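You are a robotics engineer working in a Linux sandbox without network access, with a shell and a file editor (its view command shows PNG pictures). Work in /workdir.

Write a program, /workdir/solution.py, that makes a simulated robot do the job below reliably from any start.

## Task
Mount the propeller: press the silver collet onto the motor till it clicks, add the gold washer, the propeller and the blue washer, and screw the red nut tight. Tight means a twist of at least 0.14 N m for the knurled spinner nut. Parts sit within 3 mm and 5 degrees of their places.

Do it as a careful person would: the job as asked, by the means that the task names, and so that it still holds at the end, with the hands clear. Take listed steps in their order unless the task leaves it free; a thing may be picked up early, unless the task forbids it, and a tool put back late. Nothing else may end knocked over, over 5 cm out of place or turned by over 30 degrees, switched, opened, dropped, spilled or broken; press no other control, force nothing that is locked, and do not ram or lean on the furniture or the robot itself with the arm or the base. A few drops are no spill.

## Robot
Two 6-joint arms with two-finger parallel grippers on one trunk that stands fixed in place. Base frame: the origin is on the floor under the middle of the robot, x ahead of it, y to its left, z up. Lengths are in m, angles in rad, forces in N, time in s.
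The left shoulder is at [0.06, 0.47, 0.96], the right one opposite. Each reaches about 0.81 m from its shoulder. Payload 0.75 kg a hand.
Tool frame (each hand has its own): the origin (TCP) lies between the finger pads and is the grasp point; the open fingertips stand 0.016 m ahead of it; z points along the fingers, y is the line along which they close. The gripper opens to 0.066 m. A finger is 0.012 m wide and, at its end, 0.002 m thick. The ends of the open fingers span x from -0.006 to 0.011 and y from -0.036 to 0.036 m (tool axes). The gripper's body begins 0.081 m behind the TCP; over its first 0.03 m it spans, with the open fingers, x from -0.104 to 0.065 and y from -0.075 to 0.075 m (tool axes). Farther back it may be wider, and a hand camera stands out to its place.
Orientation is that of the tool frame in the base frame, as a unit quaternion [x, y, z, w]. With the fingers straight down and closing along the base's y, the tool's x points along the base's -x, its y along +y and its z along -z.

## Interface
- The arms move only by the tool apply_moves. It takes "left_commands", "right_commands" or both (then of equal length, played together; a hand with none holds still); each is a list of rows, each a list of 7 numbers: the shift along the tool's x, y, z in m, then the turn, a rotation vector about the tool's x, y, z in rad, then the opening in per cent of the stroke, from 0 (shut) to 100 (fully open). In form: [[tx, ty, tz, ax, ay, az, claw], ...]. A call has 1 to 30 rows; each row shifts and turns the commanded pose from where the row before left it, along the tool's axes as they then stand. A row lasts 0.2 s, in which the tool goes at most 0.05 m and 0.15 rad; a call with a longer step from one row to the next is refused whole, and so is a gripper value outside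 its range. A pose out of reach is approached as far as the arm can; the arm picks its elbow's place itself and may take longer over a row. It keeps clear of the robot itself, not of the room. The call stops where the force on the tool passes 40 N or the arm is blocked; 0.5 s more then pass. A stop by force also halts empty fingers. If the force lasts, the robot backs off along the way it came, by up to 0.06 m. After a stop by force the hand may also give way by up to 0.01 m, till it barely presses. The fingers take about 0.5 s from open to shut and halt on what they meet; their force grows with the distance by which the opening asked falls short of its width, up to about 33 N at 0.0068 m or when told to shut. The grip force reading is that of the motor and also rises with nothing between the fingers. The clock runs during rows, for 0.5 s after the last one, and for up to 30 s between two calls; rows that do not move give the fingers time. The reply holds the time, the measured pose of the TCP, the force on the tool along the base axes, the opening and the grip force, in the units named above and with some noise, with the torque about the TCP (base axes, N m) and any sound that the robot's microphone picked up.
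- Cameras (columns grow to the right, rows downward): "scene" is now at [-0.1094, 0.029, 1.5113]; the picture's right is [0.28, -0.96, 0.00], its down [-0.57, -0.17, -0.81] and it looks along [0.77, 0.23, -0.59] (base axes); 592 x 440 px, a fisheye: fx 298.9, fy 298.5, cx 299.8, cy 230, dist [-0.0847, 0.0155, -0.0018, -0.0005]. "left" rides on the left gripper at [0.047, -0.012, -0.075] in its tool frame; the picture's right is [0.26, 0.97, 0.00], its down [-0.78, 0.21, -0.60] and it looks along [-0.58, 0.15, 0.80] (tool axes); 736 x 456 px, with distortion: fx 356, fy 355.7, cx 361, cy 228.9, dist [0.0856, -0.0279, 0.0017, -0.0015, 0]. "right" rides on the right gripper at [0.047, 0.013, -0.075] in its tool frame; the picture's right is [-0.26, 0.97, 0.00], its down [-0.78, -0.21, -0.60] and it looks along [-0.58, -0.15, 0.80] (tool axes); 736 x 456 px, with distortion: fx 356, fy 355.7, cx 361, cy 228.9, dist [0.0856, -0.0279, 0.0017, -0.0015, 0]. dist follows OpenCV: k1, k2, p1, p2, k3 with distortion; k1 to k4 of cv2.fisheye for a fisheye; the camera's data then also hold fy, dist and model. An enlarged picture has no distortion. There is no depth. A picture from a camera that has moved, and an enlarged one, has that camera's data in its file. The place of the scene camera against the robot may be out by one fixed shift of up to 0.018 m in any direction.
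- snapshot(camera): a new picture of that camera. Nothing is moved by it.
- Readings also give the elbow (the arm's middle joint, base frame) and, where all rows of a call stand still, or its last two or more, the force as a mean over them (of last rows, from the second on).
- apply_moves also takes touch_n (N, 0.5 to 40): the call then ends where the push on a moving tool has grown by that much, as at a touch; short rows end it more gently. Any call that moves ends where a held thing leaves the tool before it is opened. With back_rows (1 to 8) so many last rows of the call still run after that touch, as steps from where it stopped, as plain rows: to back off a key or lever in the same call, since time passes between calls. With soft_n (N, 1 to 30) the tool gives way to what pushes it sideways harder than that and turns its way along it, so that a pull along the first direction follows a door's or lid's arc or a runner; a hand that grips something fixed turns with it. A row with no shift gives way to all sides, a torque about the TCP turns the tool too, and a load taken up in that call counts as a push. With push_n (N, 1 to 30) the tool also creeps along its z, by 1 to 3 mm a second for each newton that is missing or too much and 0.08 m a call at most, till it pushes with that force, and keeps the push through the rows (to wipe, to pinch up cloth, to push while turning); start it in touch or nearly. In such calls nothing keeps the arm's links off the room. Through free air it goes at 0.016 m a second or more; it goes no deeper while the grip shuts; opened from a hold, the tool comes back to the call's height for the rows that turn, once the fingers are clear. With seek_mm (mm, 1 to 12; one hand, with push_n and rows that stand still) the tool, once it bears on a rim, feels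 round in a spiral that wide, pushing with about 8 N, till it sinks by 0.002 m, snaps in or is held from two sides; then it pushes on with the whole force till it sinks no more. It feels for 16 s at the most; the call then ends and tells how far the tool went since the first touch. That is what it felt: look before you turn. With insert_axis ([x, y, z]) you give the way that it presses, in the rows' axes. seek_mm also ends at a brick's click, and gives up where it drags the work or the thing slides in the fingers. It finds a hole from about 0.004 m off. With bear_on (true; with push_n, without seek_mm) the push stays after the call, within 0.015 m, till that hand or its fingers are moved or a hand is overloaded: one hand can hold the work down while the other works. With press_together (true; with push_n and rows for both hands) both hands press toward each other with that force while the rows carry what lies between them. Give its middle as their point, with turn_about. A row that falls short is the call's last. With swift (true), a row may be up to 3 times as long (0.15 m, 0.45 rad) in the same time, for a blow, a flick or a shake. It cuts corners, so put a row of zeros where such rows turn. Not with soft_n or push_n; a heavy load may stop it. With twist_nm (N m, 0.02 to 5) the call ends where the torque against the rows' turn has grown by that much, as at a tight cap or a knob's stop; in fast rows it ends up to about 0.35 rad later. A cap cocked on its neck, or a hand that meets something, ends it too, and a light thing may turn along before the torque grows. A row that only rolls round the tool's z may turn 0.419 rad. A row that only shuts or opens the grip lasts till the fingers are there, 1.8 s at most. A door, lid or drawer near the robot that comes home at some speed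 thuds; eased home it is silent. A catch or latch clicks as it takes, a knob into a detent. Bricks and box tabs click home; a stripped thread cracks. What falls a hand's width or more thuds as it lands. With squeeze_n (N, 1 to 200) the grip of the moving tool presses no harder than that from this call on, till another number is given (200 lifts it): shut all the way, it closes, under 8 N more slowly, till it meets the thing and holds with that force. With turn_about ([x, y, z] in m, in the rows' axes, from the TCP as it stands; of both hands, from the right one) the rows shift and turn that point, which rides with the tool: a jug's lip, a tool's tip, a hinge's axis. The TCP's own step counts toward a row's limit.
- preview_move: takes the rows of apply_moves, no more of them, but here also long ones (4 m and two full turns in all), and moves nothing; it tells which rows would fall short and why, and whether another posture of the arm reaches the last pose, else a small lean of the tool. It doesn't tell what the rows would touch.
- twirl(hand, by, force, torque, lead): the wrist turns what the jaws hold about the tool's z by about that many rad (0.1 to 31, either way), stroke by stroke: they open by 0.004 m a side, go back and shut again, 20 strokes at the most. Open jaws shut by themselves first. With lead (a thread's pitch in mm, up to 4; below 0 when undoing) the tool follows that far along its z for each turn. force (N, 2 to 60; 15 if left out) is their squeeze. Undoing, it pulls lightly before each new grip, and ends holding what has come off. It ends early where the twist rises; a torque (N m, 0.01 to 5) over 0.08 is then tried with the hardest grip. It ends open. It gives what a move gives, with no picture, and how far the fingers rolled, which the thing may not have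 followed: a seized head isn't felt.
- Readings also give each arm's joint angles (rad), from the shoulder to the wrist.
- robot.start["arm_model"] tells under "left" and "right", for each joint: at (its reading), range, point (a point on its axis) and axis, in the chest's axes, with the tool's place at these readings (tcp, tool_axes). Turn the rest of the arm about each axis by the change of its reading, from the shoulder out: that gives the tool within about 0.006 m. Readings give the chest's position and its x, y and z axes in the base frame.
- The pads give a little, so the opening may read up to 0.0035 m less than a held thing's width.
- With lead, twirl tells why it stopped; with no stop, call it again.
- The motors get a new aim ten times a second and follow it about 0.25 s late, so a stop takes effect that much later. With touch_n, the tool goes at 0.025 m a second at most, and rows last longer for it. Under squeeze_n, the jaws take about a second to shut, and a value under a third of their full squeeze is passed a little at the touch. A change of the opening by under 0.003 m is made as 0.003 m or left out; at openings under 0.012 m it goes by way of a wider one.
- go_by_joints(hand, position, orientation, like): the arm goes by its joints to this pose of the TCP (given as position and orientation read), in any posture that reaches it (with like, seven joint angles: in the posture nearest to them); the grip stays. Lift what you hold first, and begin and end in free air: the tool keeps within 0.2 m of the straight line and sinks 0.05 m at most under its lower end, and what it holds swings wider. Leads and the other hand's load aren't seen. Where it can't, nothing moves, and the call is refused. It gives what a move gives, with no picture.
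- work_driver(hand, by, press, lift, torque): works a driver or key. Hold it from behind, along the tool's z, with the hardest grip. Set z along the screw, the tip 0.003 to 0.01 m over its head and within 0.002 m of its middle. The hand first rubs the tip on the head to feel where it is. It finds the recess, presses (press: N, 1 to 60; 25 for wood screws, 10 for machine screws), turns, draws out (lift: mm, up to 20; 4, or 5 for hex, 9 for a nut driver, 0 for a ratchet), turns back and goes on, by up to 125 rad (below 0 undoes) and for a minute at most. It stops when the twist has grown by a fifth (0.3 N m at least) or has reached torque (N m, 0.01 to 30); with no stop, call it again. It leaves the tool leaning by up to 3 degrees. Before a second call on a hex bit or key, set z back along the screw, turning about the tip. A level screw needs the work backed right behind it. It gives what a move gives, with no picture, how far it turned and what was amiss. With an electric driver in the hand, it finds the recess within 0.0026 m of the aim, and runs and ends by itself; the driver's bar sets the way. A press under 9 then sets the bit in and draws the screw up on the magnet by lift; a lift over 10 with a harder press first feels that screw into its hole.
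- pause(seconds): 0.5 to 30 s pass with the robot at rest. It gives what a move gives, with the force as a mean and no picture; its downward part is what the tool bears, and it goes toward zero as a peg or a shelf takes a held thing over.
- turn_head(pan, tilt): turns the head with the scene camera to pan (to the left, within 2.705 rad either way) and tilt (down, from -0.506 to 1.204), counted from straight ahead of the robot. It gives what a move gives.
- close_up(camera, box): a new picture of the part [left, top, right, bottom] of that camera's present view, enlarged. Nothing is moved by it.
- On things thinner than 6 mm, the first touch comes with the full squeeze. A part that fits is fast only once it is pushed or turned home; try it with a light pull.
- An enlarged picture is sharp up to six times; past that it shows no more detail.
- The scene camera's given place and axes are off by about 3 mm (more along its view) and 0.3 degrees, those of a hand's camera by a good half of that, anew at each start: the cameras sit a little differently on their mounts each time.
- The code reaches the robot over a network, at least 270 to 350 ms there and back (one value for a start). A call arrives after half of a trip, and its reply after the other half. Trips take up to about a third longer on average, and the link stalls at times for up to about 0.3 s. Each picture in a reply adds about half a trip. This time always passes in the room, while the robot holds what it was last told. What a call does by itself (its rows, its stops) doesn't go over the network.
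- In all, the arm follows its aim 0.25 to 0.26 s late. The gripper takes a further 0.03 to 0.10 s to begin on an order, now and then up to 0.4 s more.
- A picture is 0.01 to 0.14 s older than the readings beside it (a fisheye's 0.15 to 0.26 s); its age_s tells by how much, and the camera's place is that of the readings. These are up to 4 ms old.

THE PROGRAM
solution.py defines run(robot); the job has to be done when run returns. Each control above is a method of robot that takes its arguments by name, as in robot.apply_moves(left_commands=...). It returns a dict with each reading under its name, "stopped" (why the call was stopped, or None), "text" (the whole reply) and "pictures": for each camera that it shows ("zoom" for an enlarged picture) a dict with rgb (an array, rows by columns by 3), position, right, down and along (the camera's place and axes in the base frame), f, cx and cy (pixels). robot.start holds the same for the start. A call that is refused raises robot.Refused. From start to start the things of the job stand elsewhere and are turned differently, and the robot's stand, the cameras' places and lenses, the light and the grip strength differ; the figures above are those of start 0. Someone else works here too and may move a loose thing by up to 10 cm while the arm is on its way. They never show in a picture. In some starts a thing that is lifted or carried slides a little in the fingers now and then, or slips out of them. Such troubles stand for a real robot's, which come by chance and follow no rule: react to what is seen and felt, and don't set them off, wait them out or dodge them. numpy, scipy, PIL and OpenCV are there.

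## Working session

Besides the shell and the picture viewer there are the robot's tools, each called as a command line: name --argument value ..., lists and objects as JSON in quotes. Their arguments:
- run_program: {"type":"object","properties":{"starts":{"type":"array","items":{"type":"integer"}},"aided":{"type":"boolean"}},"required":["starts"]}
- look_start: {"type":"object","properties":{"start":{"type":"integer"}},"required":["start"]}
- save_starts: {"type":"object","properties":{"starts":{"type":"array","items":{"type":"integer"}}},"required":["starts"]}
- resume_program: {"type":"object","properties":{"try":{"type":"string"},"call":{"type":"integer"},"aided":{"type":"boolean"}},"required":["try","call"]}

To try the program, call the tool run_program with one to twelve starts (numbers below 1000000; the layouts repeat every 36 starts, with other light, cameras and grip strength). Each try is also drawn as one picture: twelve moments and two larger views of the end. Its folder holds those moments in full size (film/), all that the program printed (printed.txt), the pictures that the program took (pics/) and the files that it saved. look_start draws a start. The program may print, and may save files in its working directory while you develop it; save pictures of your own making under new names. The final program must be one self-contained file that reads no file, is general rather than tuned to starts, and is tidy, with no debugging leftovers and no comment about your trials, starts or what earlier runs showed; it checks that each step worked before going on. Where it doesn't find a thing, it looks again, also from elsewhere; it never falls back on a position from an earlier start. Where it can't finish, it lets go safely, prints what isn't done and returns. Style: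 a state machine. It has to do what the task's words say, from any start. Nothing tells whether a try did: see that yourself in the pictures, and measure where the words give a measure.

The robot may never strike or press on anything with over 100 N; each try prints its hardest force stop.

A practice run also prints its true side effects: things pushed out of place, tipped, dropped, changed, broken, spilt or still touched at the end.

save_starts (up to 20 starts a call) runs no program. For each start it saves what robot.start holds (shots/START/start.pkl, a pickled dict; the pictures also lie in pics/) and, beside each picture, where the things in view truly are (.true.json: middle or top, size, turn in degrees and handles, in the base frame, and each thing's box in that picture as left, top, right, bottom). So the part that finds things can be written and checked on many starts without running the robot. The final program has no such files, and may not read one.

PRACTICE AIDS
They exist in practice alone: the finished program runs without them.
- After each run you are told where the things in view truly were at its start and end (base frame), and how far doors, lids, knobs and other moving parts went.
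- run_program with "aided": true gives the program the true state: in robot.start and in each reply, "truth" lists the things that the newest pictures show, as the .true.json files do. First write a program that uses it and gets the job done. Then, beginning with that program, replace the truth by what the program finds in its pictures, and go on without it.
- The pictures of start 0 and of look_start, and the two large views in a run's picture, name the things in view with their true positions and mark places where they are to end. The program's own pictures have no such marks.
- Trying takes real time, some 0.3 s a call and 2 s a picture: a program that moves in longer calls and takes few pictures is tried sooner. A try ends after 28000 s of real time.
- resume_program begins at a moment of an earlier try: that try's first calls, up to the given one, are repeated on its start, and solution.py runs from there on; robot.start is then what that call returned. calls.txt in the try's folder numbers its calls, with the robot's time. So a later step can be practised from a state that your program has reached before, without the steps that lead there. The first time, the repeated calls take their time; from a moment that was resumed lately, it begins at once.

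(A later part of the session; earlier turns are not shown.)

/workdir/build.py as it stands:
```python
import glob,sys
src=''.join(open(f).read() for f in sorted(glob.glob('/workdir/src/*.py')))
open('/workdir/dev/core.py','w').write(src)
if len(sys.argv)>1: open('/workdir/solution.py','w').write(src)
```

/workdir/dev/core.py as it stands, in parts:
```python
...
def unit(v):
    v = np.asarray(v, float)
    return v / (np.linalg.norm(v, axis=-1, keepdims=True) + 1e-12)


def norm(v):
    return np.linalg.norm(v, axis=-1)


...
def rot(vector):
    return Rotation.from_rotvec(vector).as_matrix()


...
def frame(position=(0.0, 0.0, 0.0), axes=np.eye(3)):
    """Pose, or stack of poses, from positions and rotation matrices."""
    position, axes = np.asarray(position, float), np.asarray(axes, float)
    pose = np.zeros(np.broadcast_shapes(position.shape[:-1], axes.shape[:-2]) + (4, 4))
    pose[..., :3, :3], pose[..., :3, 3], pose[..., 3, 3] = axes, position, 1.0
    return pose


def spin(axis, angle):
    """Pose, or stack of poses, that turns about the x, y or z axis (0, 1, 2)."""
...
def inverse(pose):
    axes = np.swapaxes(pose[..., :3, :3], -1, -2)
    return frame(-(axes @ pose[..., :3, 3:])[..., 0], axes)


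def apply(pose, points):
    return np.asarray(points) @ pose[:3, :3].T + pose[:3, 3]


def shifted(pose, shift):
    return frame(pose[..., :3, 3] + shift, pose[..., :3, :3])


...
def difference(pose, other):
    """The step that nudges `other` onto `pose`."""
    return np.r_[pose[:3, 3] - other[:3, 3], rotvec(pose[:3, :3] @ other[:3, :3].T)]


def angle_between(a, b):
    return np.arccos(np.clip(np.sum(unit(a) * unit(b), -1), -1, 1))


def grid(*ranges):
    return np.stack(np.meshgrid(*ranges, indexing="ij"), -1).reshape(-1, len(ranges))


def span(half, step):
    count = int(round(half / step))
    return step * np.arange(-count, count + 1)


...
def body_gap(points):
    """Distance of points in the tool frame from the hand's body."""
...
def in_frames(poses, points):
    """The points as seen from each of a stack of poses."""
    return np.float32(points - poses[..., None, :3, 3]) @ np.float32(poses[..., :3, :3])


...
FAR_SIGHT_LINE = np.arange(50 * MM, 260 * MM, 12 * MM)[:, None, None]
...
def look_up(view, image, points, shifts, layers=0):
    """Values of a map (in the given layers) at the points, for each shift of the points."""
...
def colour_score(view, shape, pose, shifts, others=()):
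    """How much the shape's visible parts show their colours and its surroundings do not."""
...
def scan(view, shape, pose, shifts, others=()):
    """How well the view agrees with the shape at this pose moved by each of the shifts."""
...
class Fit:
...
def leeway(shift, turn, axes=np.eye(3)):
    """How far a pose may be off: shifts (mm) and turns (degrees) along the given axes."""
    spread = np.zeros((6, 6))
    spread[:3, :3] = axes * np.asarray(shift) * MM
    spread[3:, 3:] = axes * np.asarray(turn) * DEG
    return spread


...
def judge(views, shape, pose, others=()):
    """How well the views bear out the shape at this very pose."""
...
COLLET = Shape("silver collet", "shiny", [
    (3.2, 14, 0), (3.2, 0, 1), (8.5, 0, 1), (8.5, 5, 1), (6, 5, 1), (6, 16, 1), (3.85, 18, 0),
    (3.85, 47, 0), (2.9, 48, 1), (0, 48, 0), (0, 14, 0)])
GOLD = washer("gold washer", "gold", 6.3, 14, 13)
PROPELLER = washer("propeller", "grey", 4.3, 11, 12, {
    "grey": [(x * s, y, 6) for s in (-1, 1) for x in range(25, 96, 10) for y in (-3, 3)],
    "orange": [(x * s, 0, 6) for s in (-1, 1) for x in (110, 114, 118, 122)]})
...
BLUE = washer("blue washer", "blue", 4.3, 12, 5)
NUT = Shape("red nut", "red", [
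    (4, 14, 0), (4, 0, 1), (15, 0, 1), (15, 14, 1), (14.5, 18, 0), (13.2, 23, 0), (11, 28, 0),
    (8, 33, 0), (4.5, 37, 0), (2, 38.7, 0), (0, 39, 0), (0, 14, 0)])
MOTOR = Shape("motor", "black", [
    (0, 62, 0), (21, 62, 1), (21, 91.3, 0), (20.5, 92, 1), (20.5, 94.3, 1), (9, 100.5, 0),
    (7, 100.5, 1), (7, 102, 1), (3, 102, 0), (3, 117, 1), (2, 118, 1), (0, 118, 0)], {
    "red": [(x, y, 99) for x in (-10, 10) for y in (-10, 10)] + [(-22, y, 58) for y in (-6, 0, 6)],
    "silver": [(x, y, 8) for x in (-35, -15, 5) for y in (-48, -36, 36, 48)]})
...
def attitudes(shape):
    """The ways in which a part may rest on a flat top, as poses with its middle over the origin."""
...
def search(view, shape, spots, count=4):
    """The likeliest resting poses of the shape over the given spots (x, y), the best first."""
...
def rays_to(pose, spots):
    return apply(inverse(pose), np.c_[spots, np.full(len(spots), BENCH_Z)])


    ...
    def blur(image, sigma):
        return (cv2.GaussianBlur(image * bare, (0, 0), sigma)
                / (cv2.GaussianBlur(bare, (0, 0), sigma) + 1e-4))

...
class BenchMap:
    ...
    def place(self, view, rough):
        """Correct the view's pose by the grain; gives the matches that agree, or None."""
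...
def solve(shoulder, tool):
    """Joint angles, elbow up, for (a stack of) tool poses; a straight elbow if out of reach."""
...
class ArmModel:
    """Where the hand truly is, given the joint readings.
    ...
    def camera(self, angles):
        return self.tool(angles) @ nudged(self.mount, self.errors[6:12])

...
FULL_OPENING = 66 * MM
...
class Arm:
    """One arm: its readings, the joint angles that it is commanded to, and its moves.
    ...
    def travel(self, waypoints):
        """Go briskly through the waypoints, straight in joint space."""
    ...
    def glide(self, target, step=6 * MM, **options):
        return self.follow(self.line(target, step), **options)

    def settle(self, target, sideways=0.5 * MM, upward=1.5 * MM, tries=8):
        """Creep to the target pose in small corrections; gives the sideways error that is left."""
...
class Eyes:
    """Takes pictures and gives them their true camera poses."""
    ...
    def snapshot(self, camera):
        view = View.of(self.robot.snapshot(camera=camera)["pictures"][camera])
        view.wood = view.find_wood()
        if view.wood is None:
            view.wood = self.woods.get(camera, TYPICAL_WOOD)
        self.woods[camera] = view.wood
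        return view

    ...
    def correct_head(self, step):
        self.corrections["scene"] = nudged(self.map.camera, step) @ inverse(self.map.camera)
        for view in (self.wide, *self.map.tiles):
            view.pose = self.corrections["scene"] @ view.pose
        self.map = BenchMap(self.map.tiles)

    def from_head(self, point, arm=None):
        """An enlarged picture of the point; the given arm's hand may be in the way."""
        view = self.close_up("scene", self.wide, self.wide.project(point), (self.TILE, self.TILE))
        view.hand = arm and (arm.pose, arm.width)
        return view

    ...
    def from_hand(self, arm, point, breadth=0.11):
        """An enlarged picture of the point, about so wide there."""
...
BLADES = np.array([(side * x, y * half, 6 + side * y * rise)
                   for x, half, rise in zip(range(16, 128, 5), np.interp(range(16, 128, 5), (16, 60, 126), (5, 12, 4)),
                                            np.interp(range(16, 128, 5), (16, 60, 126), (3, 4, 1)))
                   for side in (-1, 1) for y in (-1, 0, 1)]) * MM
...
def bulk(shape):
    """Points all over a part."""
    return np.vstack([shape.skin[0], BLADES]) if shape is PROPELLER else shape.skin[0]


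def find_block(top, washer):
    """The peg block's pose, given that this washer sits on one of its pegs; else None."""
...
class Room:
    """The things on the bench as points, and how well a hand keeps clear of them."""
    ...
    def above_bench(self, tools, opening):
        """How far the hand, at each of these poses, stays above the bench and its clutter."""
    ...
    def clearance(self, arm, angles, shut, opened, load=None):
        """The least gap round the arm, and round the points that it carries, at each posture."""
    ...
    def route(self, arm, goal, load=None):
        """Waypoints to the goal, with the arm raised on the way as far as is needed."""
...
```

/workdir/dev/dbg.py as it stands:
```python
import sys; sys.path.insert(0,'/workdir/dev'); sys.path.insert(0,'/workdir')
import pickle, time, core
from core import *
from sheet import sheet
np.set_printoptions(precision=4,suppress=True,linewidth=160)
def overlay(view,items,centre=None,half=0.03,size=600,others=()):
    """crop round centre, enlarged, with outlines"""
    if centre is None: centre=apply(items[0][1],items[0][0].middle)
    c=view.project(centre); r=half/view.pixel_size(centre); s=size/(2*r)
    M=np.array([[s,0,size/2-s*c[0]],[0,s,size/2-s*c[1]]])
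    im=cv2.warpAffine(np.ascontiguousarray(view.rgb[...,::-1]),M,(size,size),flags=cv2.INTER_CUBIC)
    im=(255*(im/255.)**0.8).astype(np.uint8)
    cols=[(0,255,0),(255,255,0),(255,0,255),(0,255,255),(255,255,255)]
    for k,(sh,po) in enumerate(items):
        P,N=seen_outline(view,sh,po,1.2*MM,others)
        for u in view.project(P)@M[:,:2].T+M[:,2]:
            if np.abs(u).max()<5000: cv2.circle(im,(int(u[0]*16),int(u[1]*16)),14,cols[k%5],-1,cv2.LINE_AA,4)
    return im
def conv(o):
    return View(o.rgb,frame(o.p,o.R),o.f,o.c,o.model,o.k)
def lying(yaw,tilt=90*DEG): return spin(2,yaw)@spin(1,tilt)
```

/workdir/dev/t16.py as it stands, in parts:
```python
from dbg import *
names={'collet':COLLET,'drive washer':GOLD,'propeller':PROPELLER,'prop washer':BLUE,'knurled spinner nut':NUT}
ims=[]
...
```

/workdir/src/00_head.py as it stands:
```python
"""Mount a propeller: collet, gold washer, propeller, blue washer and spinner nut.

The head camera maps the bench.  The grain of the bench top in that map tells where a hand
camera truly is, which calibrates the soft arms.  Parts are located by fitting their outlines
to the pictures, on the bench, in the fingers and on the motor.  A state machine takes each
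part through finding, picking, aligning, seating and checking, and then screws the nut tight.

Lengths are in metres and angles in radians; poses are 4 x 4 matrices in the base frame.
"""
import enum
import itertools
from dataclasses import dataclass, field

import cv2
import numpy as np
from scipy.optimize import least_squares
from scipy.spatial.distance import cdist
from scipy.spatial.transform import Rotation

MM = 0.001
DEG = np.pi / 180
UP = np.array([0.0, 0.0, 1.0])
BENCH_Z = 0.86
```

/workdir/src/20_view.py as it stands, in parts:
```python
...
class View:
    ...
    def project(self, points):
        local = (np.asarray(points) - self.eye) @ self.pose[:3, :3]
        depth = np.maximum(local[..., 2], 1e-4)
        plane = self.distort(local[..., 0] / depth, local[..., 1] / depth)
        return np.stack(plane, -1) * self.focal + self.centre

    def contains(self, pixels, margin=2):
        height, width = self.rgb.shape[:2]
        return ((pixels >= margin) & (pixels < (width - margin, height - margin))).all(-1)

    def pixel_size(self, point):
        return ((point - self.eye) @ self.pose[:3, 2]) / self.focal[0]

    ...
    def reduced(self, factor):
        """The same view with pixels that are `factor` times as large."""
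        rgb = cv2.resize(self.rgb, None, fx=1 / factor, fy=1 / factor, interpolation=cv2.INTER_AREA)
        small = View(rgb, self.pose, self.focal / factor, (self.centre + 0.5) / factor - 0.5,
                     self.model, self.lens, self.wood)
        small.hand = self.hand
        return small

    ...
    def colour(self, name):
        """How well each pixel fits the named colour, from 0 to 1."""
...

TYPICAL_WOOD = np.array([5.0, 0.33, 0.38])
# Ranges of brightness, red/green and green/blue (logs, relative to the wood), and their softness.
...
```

```bash
cd /workdir; sed -i 's/TYPICAL_WOOD = np.array(\[5.0, 0.33, 0.38\])/TYPICAL_WOOD = np.array([4.9, 0.24, 0.33])/' src/20_view.py
cat > src/70_plan.py <<'E'


# ---------------------------------------------------------------- planning grasps

PINCH = np.array([3.0, 0.0, 10.5]) * MM
AROUND = spin(2, np.arange(0, 360, 10) * DEG)
LIFT = 40 * MM
RELAY_COST = 3.0


@dataclass(frozen=True)
class Grip:
    """The fingers pinch a part at this height on its axis, leaning from that axis by `lean`."""

    height: float
    lean: float
    width: float
    cost: float

    @property
    def opening(self):
        return self.width + 13 * MM

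    @property
    def mounts(self):
        return abs(self.lean) < 57 * DEG and self.width > 10 * MM

    @property
    def pose(self):
        """The tool's pose in the part's frame."""
        return frame(self.height * UP) @ spin(1, np.pi - self.lean) @ frame(-PINCH)


def grips(leans, *stations):
    return [Grip(height * MM, lean * DEG, width * MM, cost)
            for height, width, cost in stations for lean in leans]


STEEP, SIDELONG = range(-55, 56, 5), [side * lean for side in (-1, 1) for lean in range(60, 131, 10)]
GRIPS = {
    COLLET: grips(STEEP, (12, 12, 0)) + grips(SIDELONG, (11, 12, 0), (26, 7.7, 0.5)),
    GOLD: grips(STEEP, (8.5, 28, 0), (12, 28, 1)) + grips(SIDELONG, (6.5, 28, 0)),
    PROPELLER: grips(STEEP, (9, 22, 0)),
    BLUE: grips(STEEP, (4, 24, 0), (7, 24, 2)),
    NUT: grips(STEEP, (8.5, 30, 0), (12, 30, 1)) + grips(SIDELONG, (8, 30, 0)),
}


@dataclass
class Plan:
    cost: float
    arm: Arm = None
    grip: Grip = None
    grasp: np.ndarray = None
    relay: np.ndarray = None


def strain(arm, tools):
    """The cost of coming near the joints' limits at these poses; infinite beyond them."""
    room = arm.model.room(arm.model.angles(tools))
    return np.where(room > 0, 1.5 * np.maximum(1 - room / 0.3, 0) ** 2, np.inf)


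def tightness(gap):
    """The cost of passing something so closely."""
    return np.where(gap > -3 * MM, np.maximum(2 - gap / (3 * MM), 0) ** 2 + 10 * (gap < 0.5 * MM), np.inf)


def cheapest(costs, surcharge, limit=300):
    """The least of cost plus surcharge, and its index; surcharges are worked out only as needed."""
    best, choice = np.inf, None
    for flat in np.argsort(costs, axis=None)[:limit]:
        index = np.unravel_index(flat, costs.shape)
        if costs[index] >= best:
            break
        total = costs[index] + surcharge(*index)
        if total < best:
            best, choice = total, index
    return best, choice


def lies_down(pose):
    return abs(pose[2, 2]) < 0.5


def levelled(pose):
    """The same pose of a turned part, with its y axis level if it lies on its side."""
    if not lies_down(pose):
        return pose
    y = unit(np.cross(UP, pose[:3, 2]))
    return frame(pose[:3, 3], np.array([np.cross(y, pose[:3, 2]), y, pose[:3, 2]]).T)


def way_out(pose, room):
    """The shift that lifts a part clear: upward, and away from the motor if that is near."""
    away = (pose[:3, 3] - room.motor) * (1, 1, 0)
    return LIFT * unit(UP + 0.5 * unit(away) * (15 * MM < norm(away) < 65 * MM))


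class Planner:
    """Chooses how one part gets from where it lies to its seat on the motor."""

    def __init__(self, arms, shape, seat, rise, room, head):
        self.arms, self.shape, self.room, self.head = arms, shape, room, head
        self.seat, self.rise = seat, rise
        self.grips = GRIPS[shape]
        self.openings = np.array([grip.opening for grip in self.grips])
        self.own_costs = np.array([grip.cost for grip in self.grips])
        self.mount_costs = np.array([[self.mounting(arm, grip.pose).min() if grip.mounts else np.inf
                                      for grip in self.grips] for arm in arms])

    def mounting(self, arm, grasp):
        """The cost of seating the part with this grasp, for each way round the motor."""
        tools = self.seat @ AROUND @ grasp
        cost = (strain(arm, tools) + strain(arm, shifted(tools, self.rise * UP))) / 2
        if self.shape is NUT:
            cost = np.mean([np.minimum(np.roll(cost, k), 3) for k in range(1, 10)], 0) + cost / 2
        sight = self.seat[:3, 3] + FAR_SIGHT_LINE[:, 0] * unit(self.head - self.seat[:3, 3])
        hidden = body_gap(in_frames(tools, sight)).min(-1) < 8 * MM
        slant = angle_between((grasp @ arm.model.mount)[:3, 2], -UP)
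        return cost + (slant / (60 * DEG)) ** 2 * (0.5 + hidden) + 0.3 * hidden

    def grasps(self, pose):
        """The tool's poses in the part's frame, by grip and by turn about the part's axis."""
        if self.shape is PROPELLER or lies_down(pose):
            offsets = np.array([0, -10, 10, -25, 25] * 2)
            turns, costs = spin(2, (offsets + np.repeat([0, 180], 5)) * DEG), (offsets / 25) ** 2
        else:
            turns, costs = AROUND, np.zeros(len(AROUND))
        return turns @ np.array([grip.pose for grip in self.grips])[:, None], costs

    def holding(self, pose):
        """The cost of holding the part where it rests, by arm, grip and turn, were nothing near."""
        grasps, costs = self.grasps(pose)
        tools = pose @ grasps
        lifted = shifted(tools, way_out(pose, self.room))
        low = np.array([self.room.above_bench(t, opening) for t, opening in zip(tools, self.openings)])
        costs = costs + tightness(low) + self.own_costs[:, None]
        return np.array([costs + (strain(arm, tools) + strain(arm, lifted)) / 2 for arm in self.arms])

    def crowding(self, pose, arm, grip, grasp):
        """What things nearby add to that cost."""
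        tool = pose @ grasp
        tools = shifted(tool, np.outer([0, 0.3, 1], way_out(pose, self.room)))
        gap = self.room.clearance(arm, arm.model.angles(tools), grip.width, grip.opening).min()
        return tightness(gap) - tightness(self.room.above_bench(tool, grip.opening))

    def pick(self, pose, onward):
        """The best grasp of the resting part, given the cost of going on with each arm and grip."""
        grasps = self.grasps(pose)[0]
        cost, index = cheapest(self.holding(pose) + onward[..., None], lambda a, g, t: self.crowding(
            pose, self.arms[a], self.grips[g], grasps[g, t]))
        if index is None:
            return Plan(np.inf)
        return Plan(cost, self.arms[index[0]], self.grips[index[1]], grasps[index[1:]])

    def direct(self, pose):
        return self.pick(pose, self.mount_costs)

    def by_relay(self, pose, rests):
        """A plan that first moves the part to one of the resting poses."""
        if not rests:
            return Plan(np.inf)
        holds = [self.holding(rest).min(-1) for rest in rests]
        onward = np.array([hold + (hold + self.mount_costs).min() for hold in holds])
        plan = self.pick(pose, onward.min(0))
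        if plan.arm is None:
            return plan
        a, g = self.arms.index(plan.arm), self.grips.index(plan.grip)
        only = np.full(self.mount_costs.shape, np.inf)
        only[a, g] = 0
        cost, index = cheapest(onward[:, a, g], lambda r: self.pick(rests[r], only).cost
                               + self.direct(rests[r]).cost - onward[r, a, g], 15)
        if index is None:
            return Plan(np.inf)
        plan.cost += cost - onward[:, a, g].min()
        plan.relay = rests[index[0]] @ self.pick(rests[index[0]], only).grasp @ inverse(plan.grip.pose)
        if self.shape is PROPELLER:
            plan.relay = rests[index[0]] @ self.pick(rests[index[0]], only).grasp @ inverse(plan.grasp)
        return plan


def free_rests(top, room, shape):
    """Poses in which the part could be set down on bare bench, well away from everything."""
    spots = room.motor[:2] + grid(np.arange(-0.08, 0.07, 0.02), np.arange(-0.34, 0.35, 0.02))
    spots = np.c_[spots, np.full(len(spots), BENCH_Z)]
    bare = cv2.blur((top.colour("wood") > 0.2).astype(np.float32), (7, 7)) > 0.3
    space = cv2.distanceTransform(bare.astype(np.uint8), cv2.DIST_L2, 3) * MM
    gaps = np.minimum(look_up(top, space, spots, np.zeros((1, 3)))[0],
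                      cdist(spots[:, :2], room.points[::3, :2]).min(1))
    away = norm(spots - room.motor)
    merit = np.minimum(gaps, 0.07) - 0.2 * np.abs(away - 0.2) - (away < 0.15) - (gaps < 0.035)
    resting = attitudes(shape)
    resting = {PROPELLER: resting[::10], COLLET: [resting[0], *resting[1::2]],
               NUT: [resting[0], *resting[1::2]]}.get(shape, resting[:1])
    rests = []
    for _ in range(5):
        if merit.max() < -0.5:
            break
        spot = spots[merit.argmax()]
        merit[norm(spots - spot) < 0.06] = -1
        rests += [shifted(pose, spot) for pose in resting
                  if look_up(top, space, apply(pose, bulk(shape)), spot[None]).min() > 8 * MM]
    return rests


def viewpoint(arms, room, point, seen_from):
    """An arm and joint angles for a close look at the point, from another side than before."""
    leans = spin(1, np.pi - np.arange(-60, 21, 10) * DEG)
    tools, costs = [], []
    for arm in arms:
        ahead = apply(arm.model.mount, 0.19 * UP)
        tools.append(frame(point) @ AROUND[::2, None] @ leans @ frame(-ahead))
        towards = (tools[-1] @ arm.model.mount)[..., :3, 3] - point
        costs.append(strain(arm, tools[-1]) + (angle_between(towards, UP) / (35 * DEG)) ** 2
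                     + np.maximum(2.5 - angle_between(towards, seen_from - point) / (20 * DEG), 0) ** 2
                     + 0.1 * np.abs(arm.model.angles(tools[-1]) - arm.angles).sum(-1) + 0.5 * arm.parked)

    def obstruction(a, *index):
        arm, tool = arms[a], tools[a][index]
        sight = np.linspace(point, apply(tool, arm.model.mount[:3, 3]), 25)[4:]
        gap = room.clearance(arm, arm.model.angles(tool[None]), 0, FULL_OPENING)[0]
        return tightness(gap - 18 * MM) + max(3 - cdist(sight, room.points).min() / (7 * MM), 0) ** 2

    _, index = cheapest(np.array(costs), obstruction)
    if index is None:
        return None, None
    return arms[index[0]], arms[index[0]].model.angles(tools[index[0]][index[1:]])
E
cat >> src/38_search.py <<'E'


def triangulate(first, second, shape, pose, others):
    """The part's pose from two sets of views.  The first ones alone gave this pose, but they
    cannot tell how high the part lies or how it is tilted towards them."""
    middle = apply(pose, shape.middle)
    ray = unit(first[0].eye - middle)
    lowest = apply(pose, shape.skin[0])[:, 2].min() - BENCH_Z
    shifts = np.outer(np.arange(-4 * MM, 24 * MM, MM) - lowest, ray / ray[2])
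    shifts = (shifts[:, None] + grid(span(MM, MM), span(MM, MM), [0])).reshape(-1, 3)
    pivot = unit(np.cross(ray, pose[:3, 2]))
    coarse, starts = second.reduced(0.45 * MM / second.pixel_size(middle)), []
    for tilt in span(18 * DEG, 6 * DEG) * (shape in (COLLET, NUT)) if lies_down(pose) else [0]:
        tilted = frame(middle, rot(tilt * pivot)) @ frame(-middle) @ pose
        scores = scan(coarse, shape, tilted, shifts, others)
        starts.append((scores.max(), shifted(tilted, shifts[scores.argmax()])))
    starts.sort(key=lambda entry: -entry[0])
    turn = (10, 10, 0) if shape is GOLD else 4
    fits = [fit([*first, second], shape, start, leeway(1.5, turn), others) for _, start in starts[:3]]
    best = max(fits, key=lambda f: f.score)
    return judge([second], shape, best.pose, others)


def aim_blades(top, pose):
    """The propeller's pose, turned about its axis so that its blades lie as the view shows."""
    poses = pose @ spin(2, span(6 * DEG, 0.5 * DEG))
    return max(poses, key=lambda p: colour_score(top, PROPELLER, p, np.zeros((1, 3)))[0])
E
cat > src/80_job.py <<'E'


# ---------------------------------------------------------------- the job

ORDER = (COLLET, GOLD, PROPELLER, BLUE, NUT)
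BOSS_TOP, SHAFT_TIP = 102 * MM, 118 * MM
SEATS = dict(zip(ORDER, BOSS_TOP + np.array([0, 5, 18, 30, 35]) * MM))
STUD_TIP = BOSS_TOP + COLLET.height
HOVER = 12 * MM
# Tool poses for calibrating the left arm (x, y, z, lean, roll); mirrored for the right one.
CALIBRATION = ((0.33, 0.30, 1.07, 0.0, -0.5), (0.36, 0.08, 1.06, 0.3, 0.6),
               (0.43, -0.02, 1.07, 0.55, -0.9), (0.47, 0.22, 1.05, 0.5, -2.0))


class State(enum.Enum):
    CALIBRATE = enum.auto()
    SURVEY = enum.auto()
    INSPECT = enum.auto()
    SWEEP = enum.auto()
    PLAN = enum.auto()
    PICK = enum.auto()
    SET_DOWN = enum.auto()
    ALIGN = enum.auto()
    SEAT = enum.auto()
    CHECK = enum.auto()
    SCREW = enum.auto()
    TIGHTEN = enum.auto()
    GIVE_UP = enum.auto()
    DONE = enum.auto()


class Job:
    """The state machine.  Each state is a method that returns the next state."""

    def __init__(self, robot):
        self.robot = robot
        self.arms = [Arm(robot, side) for side in ("left", "right")]
        self.eyes = Eyes(robot)
        self.motor = self.block = None
        self.loose, self.leads, self.mounted = {}, {}, {}
        self.part = self.plan = self.planner = self.grasp = None
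        self.visits = collections.Counter()

    def run(self, state=State.CALIBRATE):
        while state is not State.DONE:
            self.visits[state, len(self.mounted)] += 1
            if self.visits[state, len(self.mounted)] > 12:
                state = State.GIVE_UP
            state = self.step(state)

    def step(self, state):
        try:
            return getattr(self, state.name.lower())()
        except (Interrupted, self.robot.Refused) as trouble:
            print(f"{state.name} was interrupted: {trouble}")
            return State.GIVE_UP

    # ---- shared helpers

    @property
    def wanted(self):
        return [shape for shape in ORDER if shape not in self.mounted]

    @property
    def stack(self):
        return [(MOTOR, self.motor), *self.mounted.items()]

    def room(self, without=None):
        guessed = [(shape, leads[0][0]) for shape, leads in self.leads.items() if leads]
        things = [*self.mounted.items(), *self.loose.items(), *guessed]
        return Room(self.motor, self.block, [t for t in things if t[0] is not without])

    def on_motor(self, height):
        return shifted(self.motor, height * UP)

    def go(self, arm, angles, room=None, load=None):
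        """Take the arm to these joint angles, once the other one is out of the way."""
        for other in self.arms:
            if other is not arm:
                self.park(other)
        arm.travel((room or self.room()).route(arm, angles, load))

    def park(self, arm):
        if not arm.parked:
            arm.travel(self.room().route(arm, arm.home) if self.motor is not None else [arm.home])

    def load(self):
        return apply(inverse(self.grasp), bulk(self.part))[::3]

    def held_pose(self):
        return self.plan.arm.pose @ inverse(self.grasp)

    def holding(self):
        return abs(self.plan.arm.width - self.plan.grip.width + 1.5 * MM) < 4 * MM

    def work_area(self):
        spots = self.motor[:2, 3] + grid(np.arange(-0.2, 0.15, 2 * MM), np.arange(-0.42, 0.42, 2 * MM))
        return spots[norm(spots - self.motor[:2, 3]) > 26 * MM]

    def leads_in(self, top, views, shape, spots):
        """Poses at which the part may lie, the likeliest first, each with the views that show it."""
        fits = [fit(views, shape, pose, leeway((2, 2, 0.01), (4, 4, 5)), self.stack)
                for pose in search(top, shape, spots, 6 if shape is COLLET else 3)]
        fits.sort(key=lambda f: -f.score)
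        return [(f.pose, views) for f in fits if f.score > 0.4 * fits[0].score]

    # ---- finding things

    def calibrate(self):
        for arm in self.arms:
            self.park(arm)
        self.eyes.survey()
        bench, shots = self.eyes.map, []
        for arm in self.arms:
            for x, y, z, lean, roll in CALIBRATION:
                position = np.array([x, y * arm.outward, z])
                heading = np.arctan2(*(position - arm.shoulder)[1::-1])
                arm.travel([solve(arm.shoulder, frame(position) @ spin(2, heading)
                                  @ spin(1, np.pi - lean) @ spin(2, roll * arm.outward))])
                view = self.eyes.snapshot(arm.side)
                angles = solve(arm.shoulder, view.pose @ inverse(arm.model.mount))
                matches = bench.place(view, True)
                if matches:
                    shots.append((arm.model, angles, view.pose, matches[0], rays_to(bench.camera, matches[1])))
            self.park(arm)
        if any(sum(shot[0] is arm.model for shot in shots) < 2 for arm in self.arms):
            return State.CALIBRATE
        correction, poses = calibrate(bench.camera, [arm.model for arm in self.arms], shots)
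        self.eyes.correct_head(correction)
        for (model, angles, *_), pose in zip(shots, poses):
            model.sightings.append((angles, pose))
        bench = self.eyes.map
        spots = grid(np.arange(0.26, 0.62, 2 * MM), np.arange(-0.32, 0.45, 2 * MM))
        fits = [fit(bench.tiles, MOTOR, pose, leeway((2, 2, 0.01), 0)) for pose in search(bench.top, MOTOR, spots, 2)]
        if not fits:
            return State.CALIBRATE
        self.motor = max(fits, key=lambda f: f.score).pose
        return self.take_stock()

    def survey(self):
        for arm in self.arms:
            self.park(arm)
        self.eyes.survey()
        return self.take_stock()

    def take_stock(self):
        """Keep the parts that the new map shows unmoved, and search it for the others."""
        bench = self.eyes.map
        for shape in self.wanted:
            if shape in self.loose and self.is_there(bench.tiles, shape, self.loose[shape]):
                continue
            self.loose.pop(shape, None)
            self.leads[shape] = self.leads_in(bench.top, bench.tiles, shape, self.work_area())
        return State.INSPECT

    def is_there(self, views, shape, pose):
        found = fit(views, shape, pose, leeway(0.7, 1.5), self.stack)
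        return found.support > 0.1 and found.colour > 0.2

    def inspect(self):
        """Look closely at each lead, until one of them turns out to be the part."""
        for shape in self.wanted:
            while shape not in self.loose and self.leads.get(shape):
                pose, views = self.leads[shape][0]
                middle = apply(pose, shape.middle)
                arm, angles = viewpoint(self.arms, self.room(shape), middle, views[0].eye)
                if arm:
                    self.go(arm, angles)
                    found = triangulate(views, self.eyes.from_hand(arm, middle), shape, pose, self.stack)
                    if found.support > 0.1 and found.colour > 0.2:
                        self.loose[shape], self.leads[shape] = levelled(found.pose), []
                        if shape is BLUE and found.pose[2, 3] > BENCH_Z + 14 * MM:
                            self.block = find_block(self.eyes.map.top, found.pose)
                        continue
                self.leads[shape].pop(0)
        return State.PLAN if self.wanted[0] in self.loose else State.SWEEP

    def sweep(self):
        return State.GIVE_UP

    # ---- moving a part

    def planner_for(self, shape):
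        tip = SHAFT_TIP if shape is COLLET else STUD_TIP
        return Planner(self.arms, shape, self.on_motor(SEATS[shape]), tip + HOVER - SEATS[shape],
                       self.room(shape), self.eyes.wide.eye)

    def nut_in_the_way(self):
        """Whether the nut lies on the propeller, or where the mounted blades will cover it."""
        if NUT not in self.loose:
            return False
        nut = apply(self.loose[NUT], NUT.skin[0])
        return (cdist(nut, apply(self.loose[PROPELLER], bulk(PROPELLER))).min() < 6 * MM
                or norm(nut.mean(0) - self.motor[:3, 3]) < 0.1)

    def choose(self):
        self.part = self.wanted[0]
        clearing = self.part is PROPELLER and self.nut_in_the_way()
        if clearing:
            self.part = NUT
        self.planner, pose = self.planner_for(self.part), self.loose[self.part]
        self.plan = Plan(np.inf) if clearing else self.planner.direct(pose)
        if self.plan.cost > 2 * RELAY_COST:
            relayed = self.planner.by_relay(pose, free_rests(self.eyes.map.top, self.planner.room, self.part))
            self.plan = min(self.plan, relayed, key=lambda plan: plan.cost)
        return State.PICK if self.plan.arm else State.GIVE_UP

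    def pick(self):
        arm, grip, shape, room = self.plan.arm, self.plan.grip, self.part, self.planner.room
        pose = self.loose[shape]
        out = way_out(pose, room)
        arm.claw = 100 * grip.opening / FULL_OPENING
        self.go(arm, arm.model.angles(shifted(pose @ self.plan.grasp, out)))
        view = self.eyes.from_hand(arm, apply(pose, shape.middle), 0.09)
        found = fit([view], shape, pose, leeway((1.5, 1.5, 0.7), 1.5), self.stack)
        if found.support < 0.1 or found.colour < 0.2:
            del self.loose[shape]
            return State.SURVEY
        target = found.pose @ self.plan.grasp
        arm.glide(shifted(target, 0.35 * out))
        arm.settle(shifted(target, 0.35 * out), 1.2 * MM, 4 * MM)
        arm.glide(shifted(target, 1.0 * MM * UP), 4 * MM)
        arm.settle(target, 1.0 * MM, 1.0 * MM)
        self.grasp = inverse(found.pose) @ arm.pose
        arm.grip(0)
        del self.loose[shape]
        if self.holding():
            arm.glide(shifted(arm.pose, out))
        if not self.holding():
            return self.let_go(State.SURVEY)
        self.grasp = self.plan.grasp
        return State.ALIGN if self.plan.relay is None else State.SET_DOWN

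    def let_go(self, then):
        """Open the fingers and draw them up and away."""
        arm = self.plan.arm
        arm.grip(self.plan.grip.opening)
        arm.glide(shifted(arm.pose, LIFT * UP), 8 * MM)
        arm.claw = 100.0
        return then

    def measure_grasp(self):
        """Look at the part in the fingers; tells whether it was seen there."""
        arm, shape = self.plan.arm, self.part
        views = [self.eyes.from_hand(arm, apply(self.held_pose(), shape.middle), 0.08),
                 self.eyes.from_head(apply(self.held_pose(), shape.middle), arm)]
        spread = leeway((2.5, 0.8, 2.5), (1.5, 5, 1.5), arm.pose[:3, :3])
        found = fit(views, shape, self.held_pose(), spread, self.stack)
        self.grasp = inverse(found.pose) @ arm.pose
        return found.support > 0.1

    def set_down(self):
        arm, rest = self.plan.arm, self.plan.relay
        self.go(arm, arm.model.angles(shifted(rest @ self.grasp, LIFT * UP)), load=self.load())
        self.measure_grasp()
        arm.glide(shifted(rest @ self.grasp, 6 * MM * UP))
        arm.settle(shifted(rest @ self.grasp, 5 * MM * UP), 3 * MM, 3 * MM)
        arm.glide(shifted(rest @ self.grasp, -1.5 * MM * UP), 2 * MM)
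        return self.let_go(State.SURVEY)

    # ---- putting it on the motor

    @property
    def tip(self):
        return SHAFT_TIP if self.part is COLLET else STUD_TIP

    def tool_for(self, height):
        """The tool's pose that holds the part upright on the motor's axis at this height."""
        heading = self.held_pose()[:3, 0]
        return self.on_motor(height) @ spin(2, np.arctan2(heading[1], heading[0])) @ self.grasp

    def height(self):
        return self.held_pose()[2, 3] - BENCH_Z

    def align(self):
        arm, room = self.plan.arm, self.room()
        costs = self.planner.mounting(arm, self.grasp)
        if self.part is PROPELLER:
            for pose in self.loose.values():
                gaps = [norm((apply(self.motor @ turn, BLADES) - pose[:3, 3])[:, :2]).min() for turn in AROUND]
                costs = costs + np.maximum(3 - np.array(gaps) / 0.04, 0) ** 2
        tools = self.planner.seat @ AROUND @ self.grasp
        _, index = cheapest(costs, lambda k: tightness(10 * MM + room.clearance(
            arm, arm.model.angles(tools[k][None]), self.plan.grip.width, self.plan.grip.opening)[0]))
        hover = shifted(tools[index], (self.planner.rise + 10 * MM) * UP)
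        self.go(arm, arm.model.angles(hover), room, self.load())
        arm.glide(shifted(hover, -10 * MM * UP))
        if not self.holding():
            return self.let_go(State.SURVEY)
        self.measure_grasp()
        return State.SEAT

    def seat(self):
        arm = self.plan.arm
        arm.glide(self.tool_for(self.tip + 5 * MM), 3 * MM)
        arm.settle(self.tool_for(self.tip + 4 * MM), 0.8 * MM)
        self.measure_grasp()
        arm.settle(self.tool_for(self.tip + 2.5 * MM))
        if self.part is NUT:
            return State.SCREW
        arm.glide(self.tool_for(self.tip - 6 * MM), 2 * MM)
        if self.height() > self.tip - 3 * MM:
            arm.glide(self.tool_for(self.tip + HOVER))
            return State.SEAT
        seat = SEATS[self.part]
        if self.part is COLLET:
            arm.glide(self.tool_for(seat), 2 * MM)
            for depth in (4, 8, 12, 16, 20):
                arm.glide(self.tool_for(seat - depth * MM), 2 * MM, afresh=True)
                if "click" in arm.reply["text"]:
                    break
            arm.glide(arm.pose, afresh=True)
        else:
            arm.glide(self.tool_for(seat + (3 * MM if self.part is BLUE else -1.5 * MM)), 4 * MM)
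        self.placed = self.held_pose()
        arm.grip(self.plan.grip.opening)
        arm.glide(shifted(arm.pose, (STUD_TIP - seat + HOVER) * UP), 6 * MM)
        arm.claw = 100.0
        return State.CHECK

    def check(self):
        shape = self.part
        heading = self.placed[:3, 0]
        expected = self.on_motor(SEATS[shape]) @ spin(2, np.arctan2(heading[1], heading[0]))
        self.mounted[shape] = expected
        self.park(self.plan.arm)
        view = self.eyes.from_head(apply(expected, shape.middle))
        found = fit([view], shape, expected, leeway((0.4, 0.4, 2), 1), self.stack[:-1])
        return State.SURVEY

    def screw(self):
        return State.DONE

    def give_up(self):
        print("Not mounted:", ", ".join(shape.name for shape in self.wanted))
        return State.DONE


def run(robot):
    Job(robot).run()
E
sed -i 's/^import enum/import collections\nimport enum/' src/00_head.py
sed -i 's/    PLAN = enum.auto()/    CHOOSE = enum.auto()/; s/State.PLAN /State.CHOOSE /' src/80_job.py
cat > dev/rig.py <<'E'
"""dev instrumentation: traces, overlays, checkpoints"""
import os; os.environ['OMP_NUM_THREADS']=os.environ['OPENBLAS_NUM_THREADS']='1'
import sys; sys.path.insert(0,'/workdir/dev'); sys.path.insert(0,'/workdir')
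import core, pickle, time, copyreg, io, wrap as W
from core import *
from dbg import overlay
np.set_printoptions(precision=1,suppress=True,linewidth=200)
S6=np.array([1e3]*3+[57.3]*3)
NAMES={'collet':COLLET,'drive washer':GOLD,'propeller':PROPELLER,'prop washer':BLUE,'knurled spinner nut':NUT}
SH={s.name:s for s in (*ORDER,MOTOR)}
G={'robot':None,'job':None,'k':0,'depth':0,'pics':True}
class P(pickle.Pickler):
    def persistent_id(s,o):
        if isinstance(o,Shape): return o.name
        if o is G['robot']: return 'robot'
    def reducer_override(s,o):
        if isinstance(o,View): o.maps={}
        return NotImplemented
class U(pickle.Unpickler):
    def persistent_load(s,i): return G['robot'] if i=='robot' else SH[i]
def restore(path): return U(open(path,'rb')).load()
def desc(shape,pose):
    m=apply(pose,shape.middle); a=pose[:3,2]
    return f"{m[0]*1e3:.1f} {m[1]*1e3:.1f} {(m[2]-BENCH_Z)*1e3:.1f} tilt {np.arccos(np.clip(a[2],-1,1))/DEG:.1f}@{np.arctan2(a[1],a[0])/DEG:.0f}"
def shot(tag,views,shape,poses,others):
    if not G['pics']: return
    ims=[overlay(v,[(shape,p) for p in poses],half=0.036,size=360,others=others) for v in views if v.contains(v.project(apply(poses[0],shape.middle)),0)][-2:]
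    if ims: G['k']+=1; cv2.imwrite(f"f{G['k']:03d}_{tag}_{shape.name.split()[0]}.jpg",np.hstack(ims))
def patch():
    fit0,tri0=core.fit,core.triangulate
    def fit(views,shape,pose,spread,others=(),**k):
        f=fit0(views,shape,pose,spread,others,**k); who=sys._getframe(1).f_code.co_name
        if who not in('triangulate','leads_in','<listcomp>'):
            print(f"   fit[{who}] {shape.name}: {desc(shape,f.pose)} sup {f.support:.2f} col {f.colour:.2f} moved",difference(f.pose,pose)*S6,'' if all(getattr(v,'placed',1) for v in views) else 'UNPLACED')
            if who!='is_there': shot(who,views,shape,[f.pose],others)
        return f
    def tri(first,second,shape,pose,others):
        f=tri0(first,second,shape,pose,others)
        print(f"   tri {shape.name}: {desc(shape,f.pose)} sup {f.support:.2f} col {f.colour:.2f} from {desc(shape,pose)}",'' if second.placed else 'UNPLACED'); shot('tri',[*first,second],shape,[f.pose],others)
        return f
    core.fit,core.triangulate=fit,tri
    learn0=ArmModel.learn
    def learn(s,q,cam):
        d=difference(cam,s.camera(q))*S6; learn0(s,q,cam); print('   learn surprise',d,'rest',s.rest*S6)
    ArmModel.learn=learn
    def wrapm(name):
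        f=getattr(Arm,name)
        def g(s,target,*a,**k):
            n=G['robot'].n; r=f(s,target,*a,**k)
            snd=[l for l in s.reply['text'].split('\n') if any(w in l.lower() for w in('sound','click','thud','crack','hear'))]
            if name in('glide','settle'): print(f"   [{G['robot'].n}] {name} x{G['robot'].n-n} left",difference(target,s.pose)*S6,'F',s.force,f'w {s.width*1e3:.1f}',*snd)
            elif name=='travel': print(f"   [{G['robot'].n}] travel {s.side} via {len(target)-1} q",np.round(target[-1],2).tolist(),'left',(target[-1]-s.angles)/DEG,f'w {s.width*1e3:.1f}',*snd)
            else: print(f"   [{G['robot'].n}] grip {target*1e3:.0f} -> {s.width*1e3:.1f} F",s.force,s.reply[s.side+'_finger_force'],*snd)
            return r
        setattr(Arm,name,g)
    for n in('glide','settle','travel','grip'): wrapm(n)
    step0=Job.step
    def step(s,state):
        r=G['robot']; G['job']=s
        print(f"== {state.name} {s.part.name if s.part else ''} call {r.n} clock {r.clock:.0f} cpu {time.process_time():.0f}")
        if state.name in G.get('save',()): P(open(f'ck_{r.n}_{state.name}.pkl','wb')).dump(s)
        nxt=step0(s,state)
        if state.name=='CHOOSE' and s.plan.arm: p=s.plan; print(f"   plan {s.part.name} cost {p.cost:.1f} {p.arm.side} h {p.grip.height*1e3:.1f} lean {p.grip.lean/DEG:.0f}",'' if p.relay is None else 'relay '+desc(s.part,p.relay))
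        if state.name=='CALIBRATE' and s.motor is not None: print('   motor',s.motor[:3,3]*1e3)
        return nxt
    Job.step=step
def truth(r):
    T=r.get('truth'); T=T['things'] if isinstance(T,dict) else T
    return {t['name']:t for t in T or []}
def launch(robot,main=None,save=()):
    def go(r):
        G['robot']=r; G['save']=save; patch()
        (main or core.run)(r)
        print('END clock',r.clock,'cpu',time.process_time())
    W.launch(robot,go)
E
cat > solution.py <<'E'
import sys; sys.path.insert(0,'/workdir/dev')
import rig
def run(robot): rig.launch(robot,save=('CHOOSE','SEAT','SCREW'))
E
python3 build.py; cat > dev/t22.py <<'E'
from dbg import *
from load import load
class R: pass
def fake(s):
    d=load(f'/workdir/runs/007_start{s}/log.pkl'); r=R(); r.start=d['start']
    B,views,truth=pickle.load(open(f'/workdir/dev/prep{s}.pkl','rb'))
    for v in views+B.tiles+[B.top]: v.hand=None; v.placed=True
    j=Job.__new__(Job); j.robot=r; j.arms=[Arm(r,h) for h in('left','right')]
    for a in j.arms: a.angles=a.home.copy()
    j.eyes=R(); j.eyes.map=B; j.eyes.wide=B.tiles[0]; j.block=None; j.loose={}; j.leads={}; j.mounted={}
    spots = grid(np.arange(0.26, 0.62, 2 * MM), np.arange(-0.32, 0.45, 2 * MM))
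    j.motor=max([fit(B.tiles, MOTOR, pose, leeway((2, 2, 0.01), 0)) for pose in search(B.top, MOTOR, spots, 2)],key=lambda f:f.score).pose
    return j,views,truth
if __name__=='__main__':
  for s in map(int,sys.argv[1:]):
    j,views,truth=fake(s); t=time.time(); j.take_stock(); print(s,'motor',j.motor[:2,3],'search',round(time.time()-t,1),[len(l) for l in j.leads.values()])
    for sh,n in zip(ORDER,('collet','drive washer','propeller','prop washer','knurled spinner nut')):
        d=[norm((apply(p,sh.middle)-truth[n]['centre'])[:2]) for p,_ in j.leads[sh]]
        k=int(np.argmin(d)); p=j.leads[sh][k][0]; j.leads[sh]=[]
        f=fit(j.eyes.map.tiles+views,sh,shifted(p,unit(j.eyes.wide.eye-p[:3,3])*1.25*(truth[n]['centre'][2]-apply(p,sh.middle)[2])),leeway(2,6))
        j.loose[sh]=levelled(f.pose)
        if k or d[k]>0.015: print('   lead',sh.name,k,round(d[k]*1e3))
    j.block=find_block(j.eyes.map.top,j.loose[BLUE])
    t=time.time(); a,q=viewpoint(j.arms,j.room(COLLET),j.loose[COLLET][:3,3],j.eyes.wide.eye); w=j.room().route(a,q); print('   view',a.side,q.round(2),len(w),round(time.time()-t,1))
    while j.wanted:
        t=time.time(); j.choose(); p=j.plan
        if not p.arm: print('   NO PLAN',j.part.name); break
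        print(f"   {j.part.name:14s} cost {p.cost:.1f} {p.arm.side} h {p.grip.height*1e3:.1f} lean {p.grip.lean/DEG:.0f}",'' if p.relay is None else ('relay',p.relay[:3,3].round(3),p.relay[:3,2].round(2)),'t',round(time.time()-t,1))
        if p.relay is not None: j.loose[j.part]=levelled(p.relay); j.n=getattr(j,'n',0)+1
        else: del j.loose[j.part]; j.mounted[j.part]=j.on_motor(SEATS[j.part])
        if getattr(j,'n',0)>4: break
E
python3 dev/t22.py 0 1 2 3 4 5 6 7 8 9 10 11
```

```text
0 motor [0.4977 0.0604] search 10.4 [5, 1, 1, 2, 3]
   view left [-0.77  0.5   1.38  0.55  1.26  1.5 ] 1 0.0
   silver collet  cost 2.9 left h 12.0 lean -45  t 0.1
   gold washer    cost 1.0 left h 12.0 lean -35  t 0.1
   propeller      cost 0.9 left h 9.0 lean -40  t 0.1
   blue washer    cost 0.0 left h 4.0 lean -40  t 0.2
   red nut        cost 0.9 right h 8.5 lean -55  t 0.1
1 motor [0.5032 0.1056] search 9.7 [5, 1, 2, 2, 2]
   view right [ 0.84  0.67  1.11 -0.52  1.2  -1.8 ] 1 0.0
   silver collet  cost 7.6 right h 11.0 lean -100 ('relay', array([ 0.447, -0.179,  0.869]), array([-0.97,  0.21, -0.1 ])) t 1.0
   silver collet  cost 3.1 right h 12.0 lean -55  t 0.1
   gold washer    cost 0.3 left h 8.5 lean -30  t 0.1
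   propeller      cost 1.3 left h 9.0 lean -45  t 0.1
   blue washer    cost 0.0 left h 4.0 lean -35  t 0.1
   red nut        cost 2.7 right h 8.5 lean -55  t 0.1
2 motor [0.4093 0.0062] search 8.8 [5, 1, 1, 2, 2]
   lead silver collet 1 5
   view left [-1.2   0.56  1.25  0.36  1.34  1.51] 1 0.0
   silver collet  cost 7.5 right h 11.0 lean -100 ('relay', array([ 0.481, -0.233,  0.869]), array([-0.5 , -0.86, -0.1 ])) t 1.2
   silver collet  cost 2.7 right h 12.0 lean -45  t 0.1
   gold washer    cost 1.0 left h 8.5 lean -40  t 0.1
   propeller      cost 0.9 left h 9.0 lean -45  t 0.1
   blue washer    cost 0.0 right h 4.0 lean -35  t 0.1
   red nut        cost 1.4 right h 8.5 lean -55  t 0.2
3 motor [0.4467 0.1534] search 8.1 [4, 1, 1, 2, 1]
   lead blue washer 1 7
   view left [-0.04  0.45  1.51 -0.61  1.56 -0.96] 1 0.0
   silver collet  cost 3.1 left h 12.0 lean -45  t 0.1
   gold washer    cost 1.0 left h 12.0 lean -35  t 0.1
   red nut        cost 0.5 left h 8.0 lean 110 ('relay', array([0.496, 0.37 , 0.875]), array([-0.5 , -0.87,  0.  ])) t 1.2
   propeller      cost 0.7 left h 9.0 lean -40  t 0.1
   blue washer    cost 0.0 left h 4.0 lean -35  t 0.1
   red nut        cost 0.5 left h 8.5 lean -40  t 0.1
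4 motor [0.4047 0.1012] search 10.0 [4, 1, 1, 2, 2]
   view right [ 0.98  0.49  1.38 -0.51  1.01 -1.94] 1 0.0
   silver collet  cost 7.3 right h 11.0 lean -100 ('relay', array([ 0.427, -0.135,  0.869]), array([-0.1 , -0.99, -0.1 ])) t 1.1
   silver collet  cost 2.7 right h 12.0 lean -45  t 0.1
   gold washer    cost 0.9 left h 8.5 lean -40  t 0.1
   red nut        cost 1.7 left h 8.5 lean -35 ('relay', array([ 0.38 , -0.17 ,  0.875]), array([-0.81,  0.59, -0.  ])) t 1.3
   propeller      cost 1.3 left h 9.0 lean -40  t 0.1
   blue washer    cost 0.0 left h 4.0 lean -40  t 0.1
   red nut        cost 0.5 right h 8.5 lean -55  t 0.1
5 motor [0.4031 0.0552] search 8.8 [6, 1, 1, 2, 2]
   view right [0.47 0.33 1.7  0.74 1.26 1.23] 1 0.0
   silver collet  cost 7.9 right h 11.0 lean -100 ('relay', array([ 0.466, -0.161,  0.869]), array([-0.1 , -0.99, -0.1 ])) t 1.0
   silver collet  cost 2.7 right h 12.0 lean -45  t 0.1
   gold washer    cost 0.3 left h 8.5 lean -15  t 0.2
   propeller      cost 0.8 left h 9.0 lean -40  t 0.1
   blue washer    cost 0.0 right h 4.0 lean -35  t 0.2
   red nut        cost 0.3 right h 8.0 lean 80 ('relay', array([ 0.482, -0.189,  0.875]), array([-0.98,  0.21,  0.  ])) t 1.0
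   red nut        cost 0.3 right h 8.5 lean -55  t 0.1
6 motor [0.4986 0.1533] search 8.9 [5, 1, 1, 2, 2]
   lead silver collet 3 9
   view left [-1.02  0.64  1.16  0.39  0.96  2.31] 2 0.1
   silver collet  cost 19.2 left h 11.0 lean -100 ('relay', array([0.571, 0.333, 0.869]), array([-0.5 ,  0.86, -0.1 ])) t 1.0
   silver collet  cost 2.7 left h 12.0 lean -45  t 0.1
   gold washer    cost 1.1 left h 12.0 lean -10  t 0.7
   propeller      cost 1.7 left h 9.0 lean -40  t 0.1
   blue washer    cost 0.0 left h 4.0 lean -40  t 0.1
   red nut        cost 1.0 right h 8.0 lean 130 ('relay', array([ 0.448, -0.164,  0.875]), array([-0.5 ,  0.87,  0.  ])) t 1.0
   red nut        cost 1.0 left h 8.5 lean -40  t 0.1
7 motor [0.4559 0.156 ] search 8.1 [3, 1, 1, 2, 3]
   view left [-0.81  0.31  1.61  0.55  1.06  1.75] 1 0.0
   silver collet  cost 17.4 left h 12.0 lean -55  t 1.2
   gold washer    cost 1.0 left h 12.0 lean -35  t 0.1
   red nut        cost 0.7 left h 8.0 lean 120 ('relay', array([0.518, 0.317, 0.875]), array([-0.1 ,  0.99,  0.  ])) t 1.0
   propeller      cost 1.1 left h 9.0 lean -40  t 0.1
   blue washer    cost 0.0 left h 4.0 lean -35  t 0.1
   red nut        cost 0.7 left h 8.5 lean -35  t 0.1
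8 motor [0.3586 0.004 ] search 8.9 [6, 1, 2, 2, 3]
   view right [ 0.93  0.48  1.41 -0.5   0.98 -1.99] 1 0.0
   silver collet  cost 3.0 right h 12.0 lean -45  t 0.1
   gold washer    cost 1.0 right h 12.0 lean -35  t 0.1
   propeller      cost 0.8 left h 9.0 lean -45  t 0.1
   blue washer    cost 0.0 right h 4.0 lean -35  t 0.1
   red nut        cost 4.6 right h 8.0 lean -90 ('relay', array([ 0.266, -0.262,  0.875]), array([ 0.67, -0.74,  0.  ])) t 1.9
   red nut        cost 0.4 right h 8.5 lean -45  t 0.1
9 motor [0.3981 0.0047] search 9.3 [6, 1, 1, 2, 2]
   lead silver collet 1 3
   view left [-0.91  0.94  0.59  0.35  1.63  1.55] 1 0.0
   silver collet  cost 8.7 left h 11.0 lean -90 ('relay', array([0.461, 0.181, 0.869]), array([-0.1 ,  0.99, -0.1 ])) t 1.1
   silver collet  cost 2.7 left h 12.0 lean -45  t 0.1
   gold washer    cost 1.0 right h 12.0 lean -35  t 0.1
   propeller      cost 1.3 left h 9.0 lean -40  t 0.1
   blue washer    cost 0.0 right h 4.0 lean -35  t 0.1
   red nut        cost 0.2 right h 8.5 lean -50  t 0.1
10 motor [0.449  0.2554] search 7.4 [5, 2, 1, 2, 2]
   lead silver collet 0 15
   view left [-0.44  0.49  1.38 -0.38  0.87 -2.35] 2 0.1
   NO PLAN silver collet
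11 motor [ 0.4621 -0.0474] search 7.8 [4, 1, 1, 2, 3]
   lead silver collet 0 16
   view right [ 0.95  0.45  1.43 -0.55  1.18 -1.65] 1 0.0
   silver collet  cost 2.6 right h 12.0 lean -55  t 0.1
   gold washer    cost 1.0 right h 12.0 lean -35  t 0.1
   red nut        cost 0.4 right h 8.0 lean -110 ('relay', array([ 0.504, -0.308,  0.875]), array([-0.1 , -0.99,  0.  ])) t 1.1
   propeller      cost 1.2 left h 9.0 lean -45  t 0.1
   blue washer    cost 0.0 right h 4.0 lean -35  t 0.1
   red nut        cost 0.4 right h 8.5 lean -50  t 0.1
```

```bash
cd /workdir; python3 - <<'E'
p='/workdir/dev/rig.py'; s=open(p).read()
s=s.replace("def shot(","""def tr(shape):
    for n,t in truth(G['robot'].last).items():
        if NAMES.get(n) is shape: c=np.array(t['centre'])*1e3; return f"T[{c[0]:.0f} {c[1]:.0f} {c[2]-860:.0f} t{t['tilt']}]"
    return ''
def shot(""")
s=s.replace("""difference(f.pose,pose)*S6,'' if all""","""difference(f.pose,pose)*S6,tr(shape),'' if all""").replace("""from {desc(shape,pose)}",""","""from {desc(shape,pose)}",tr(shape),""")
open(p,'w').write(s)
E
```

```text
(no output)
```

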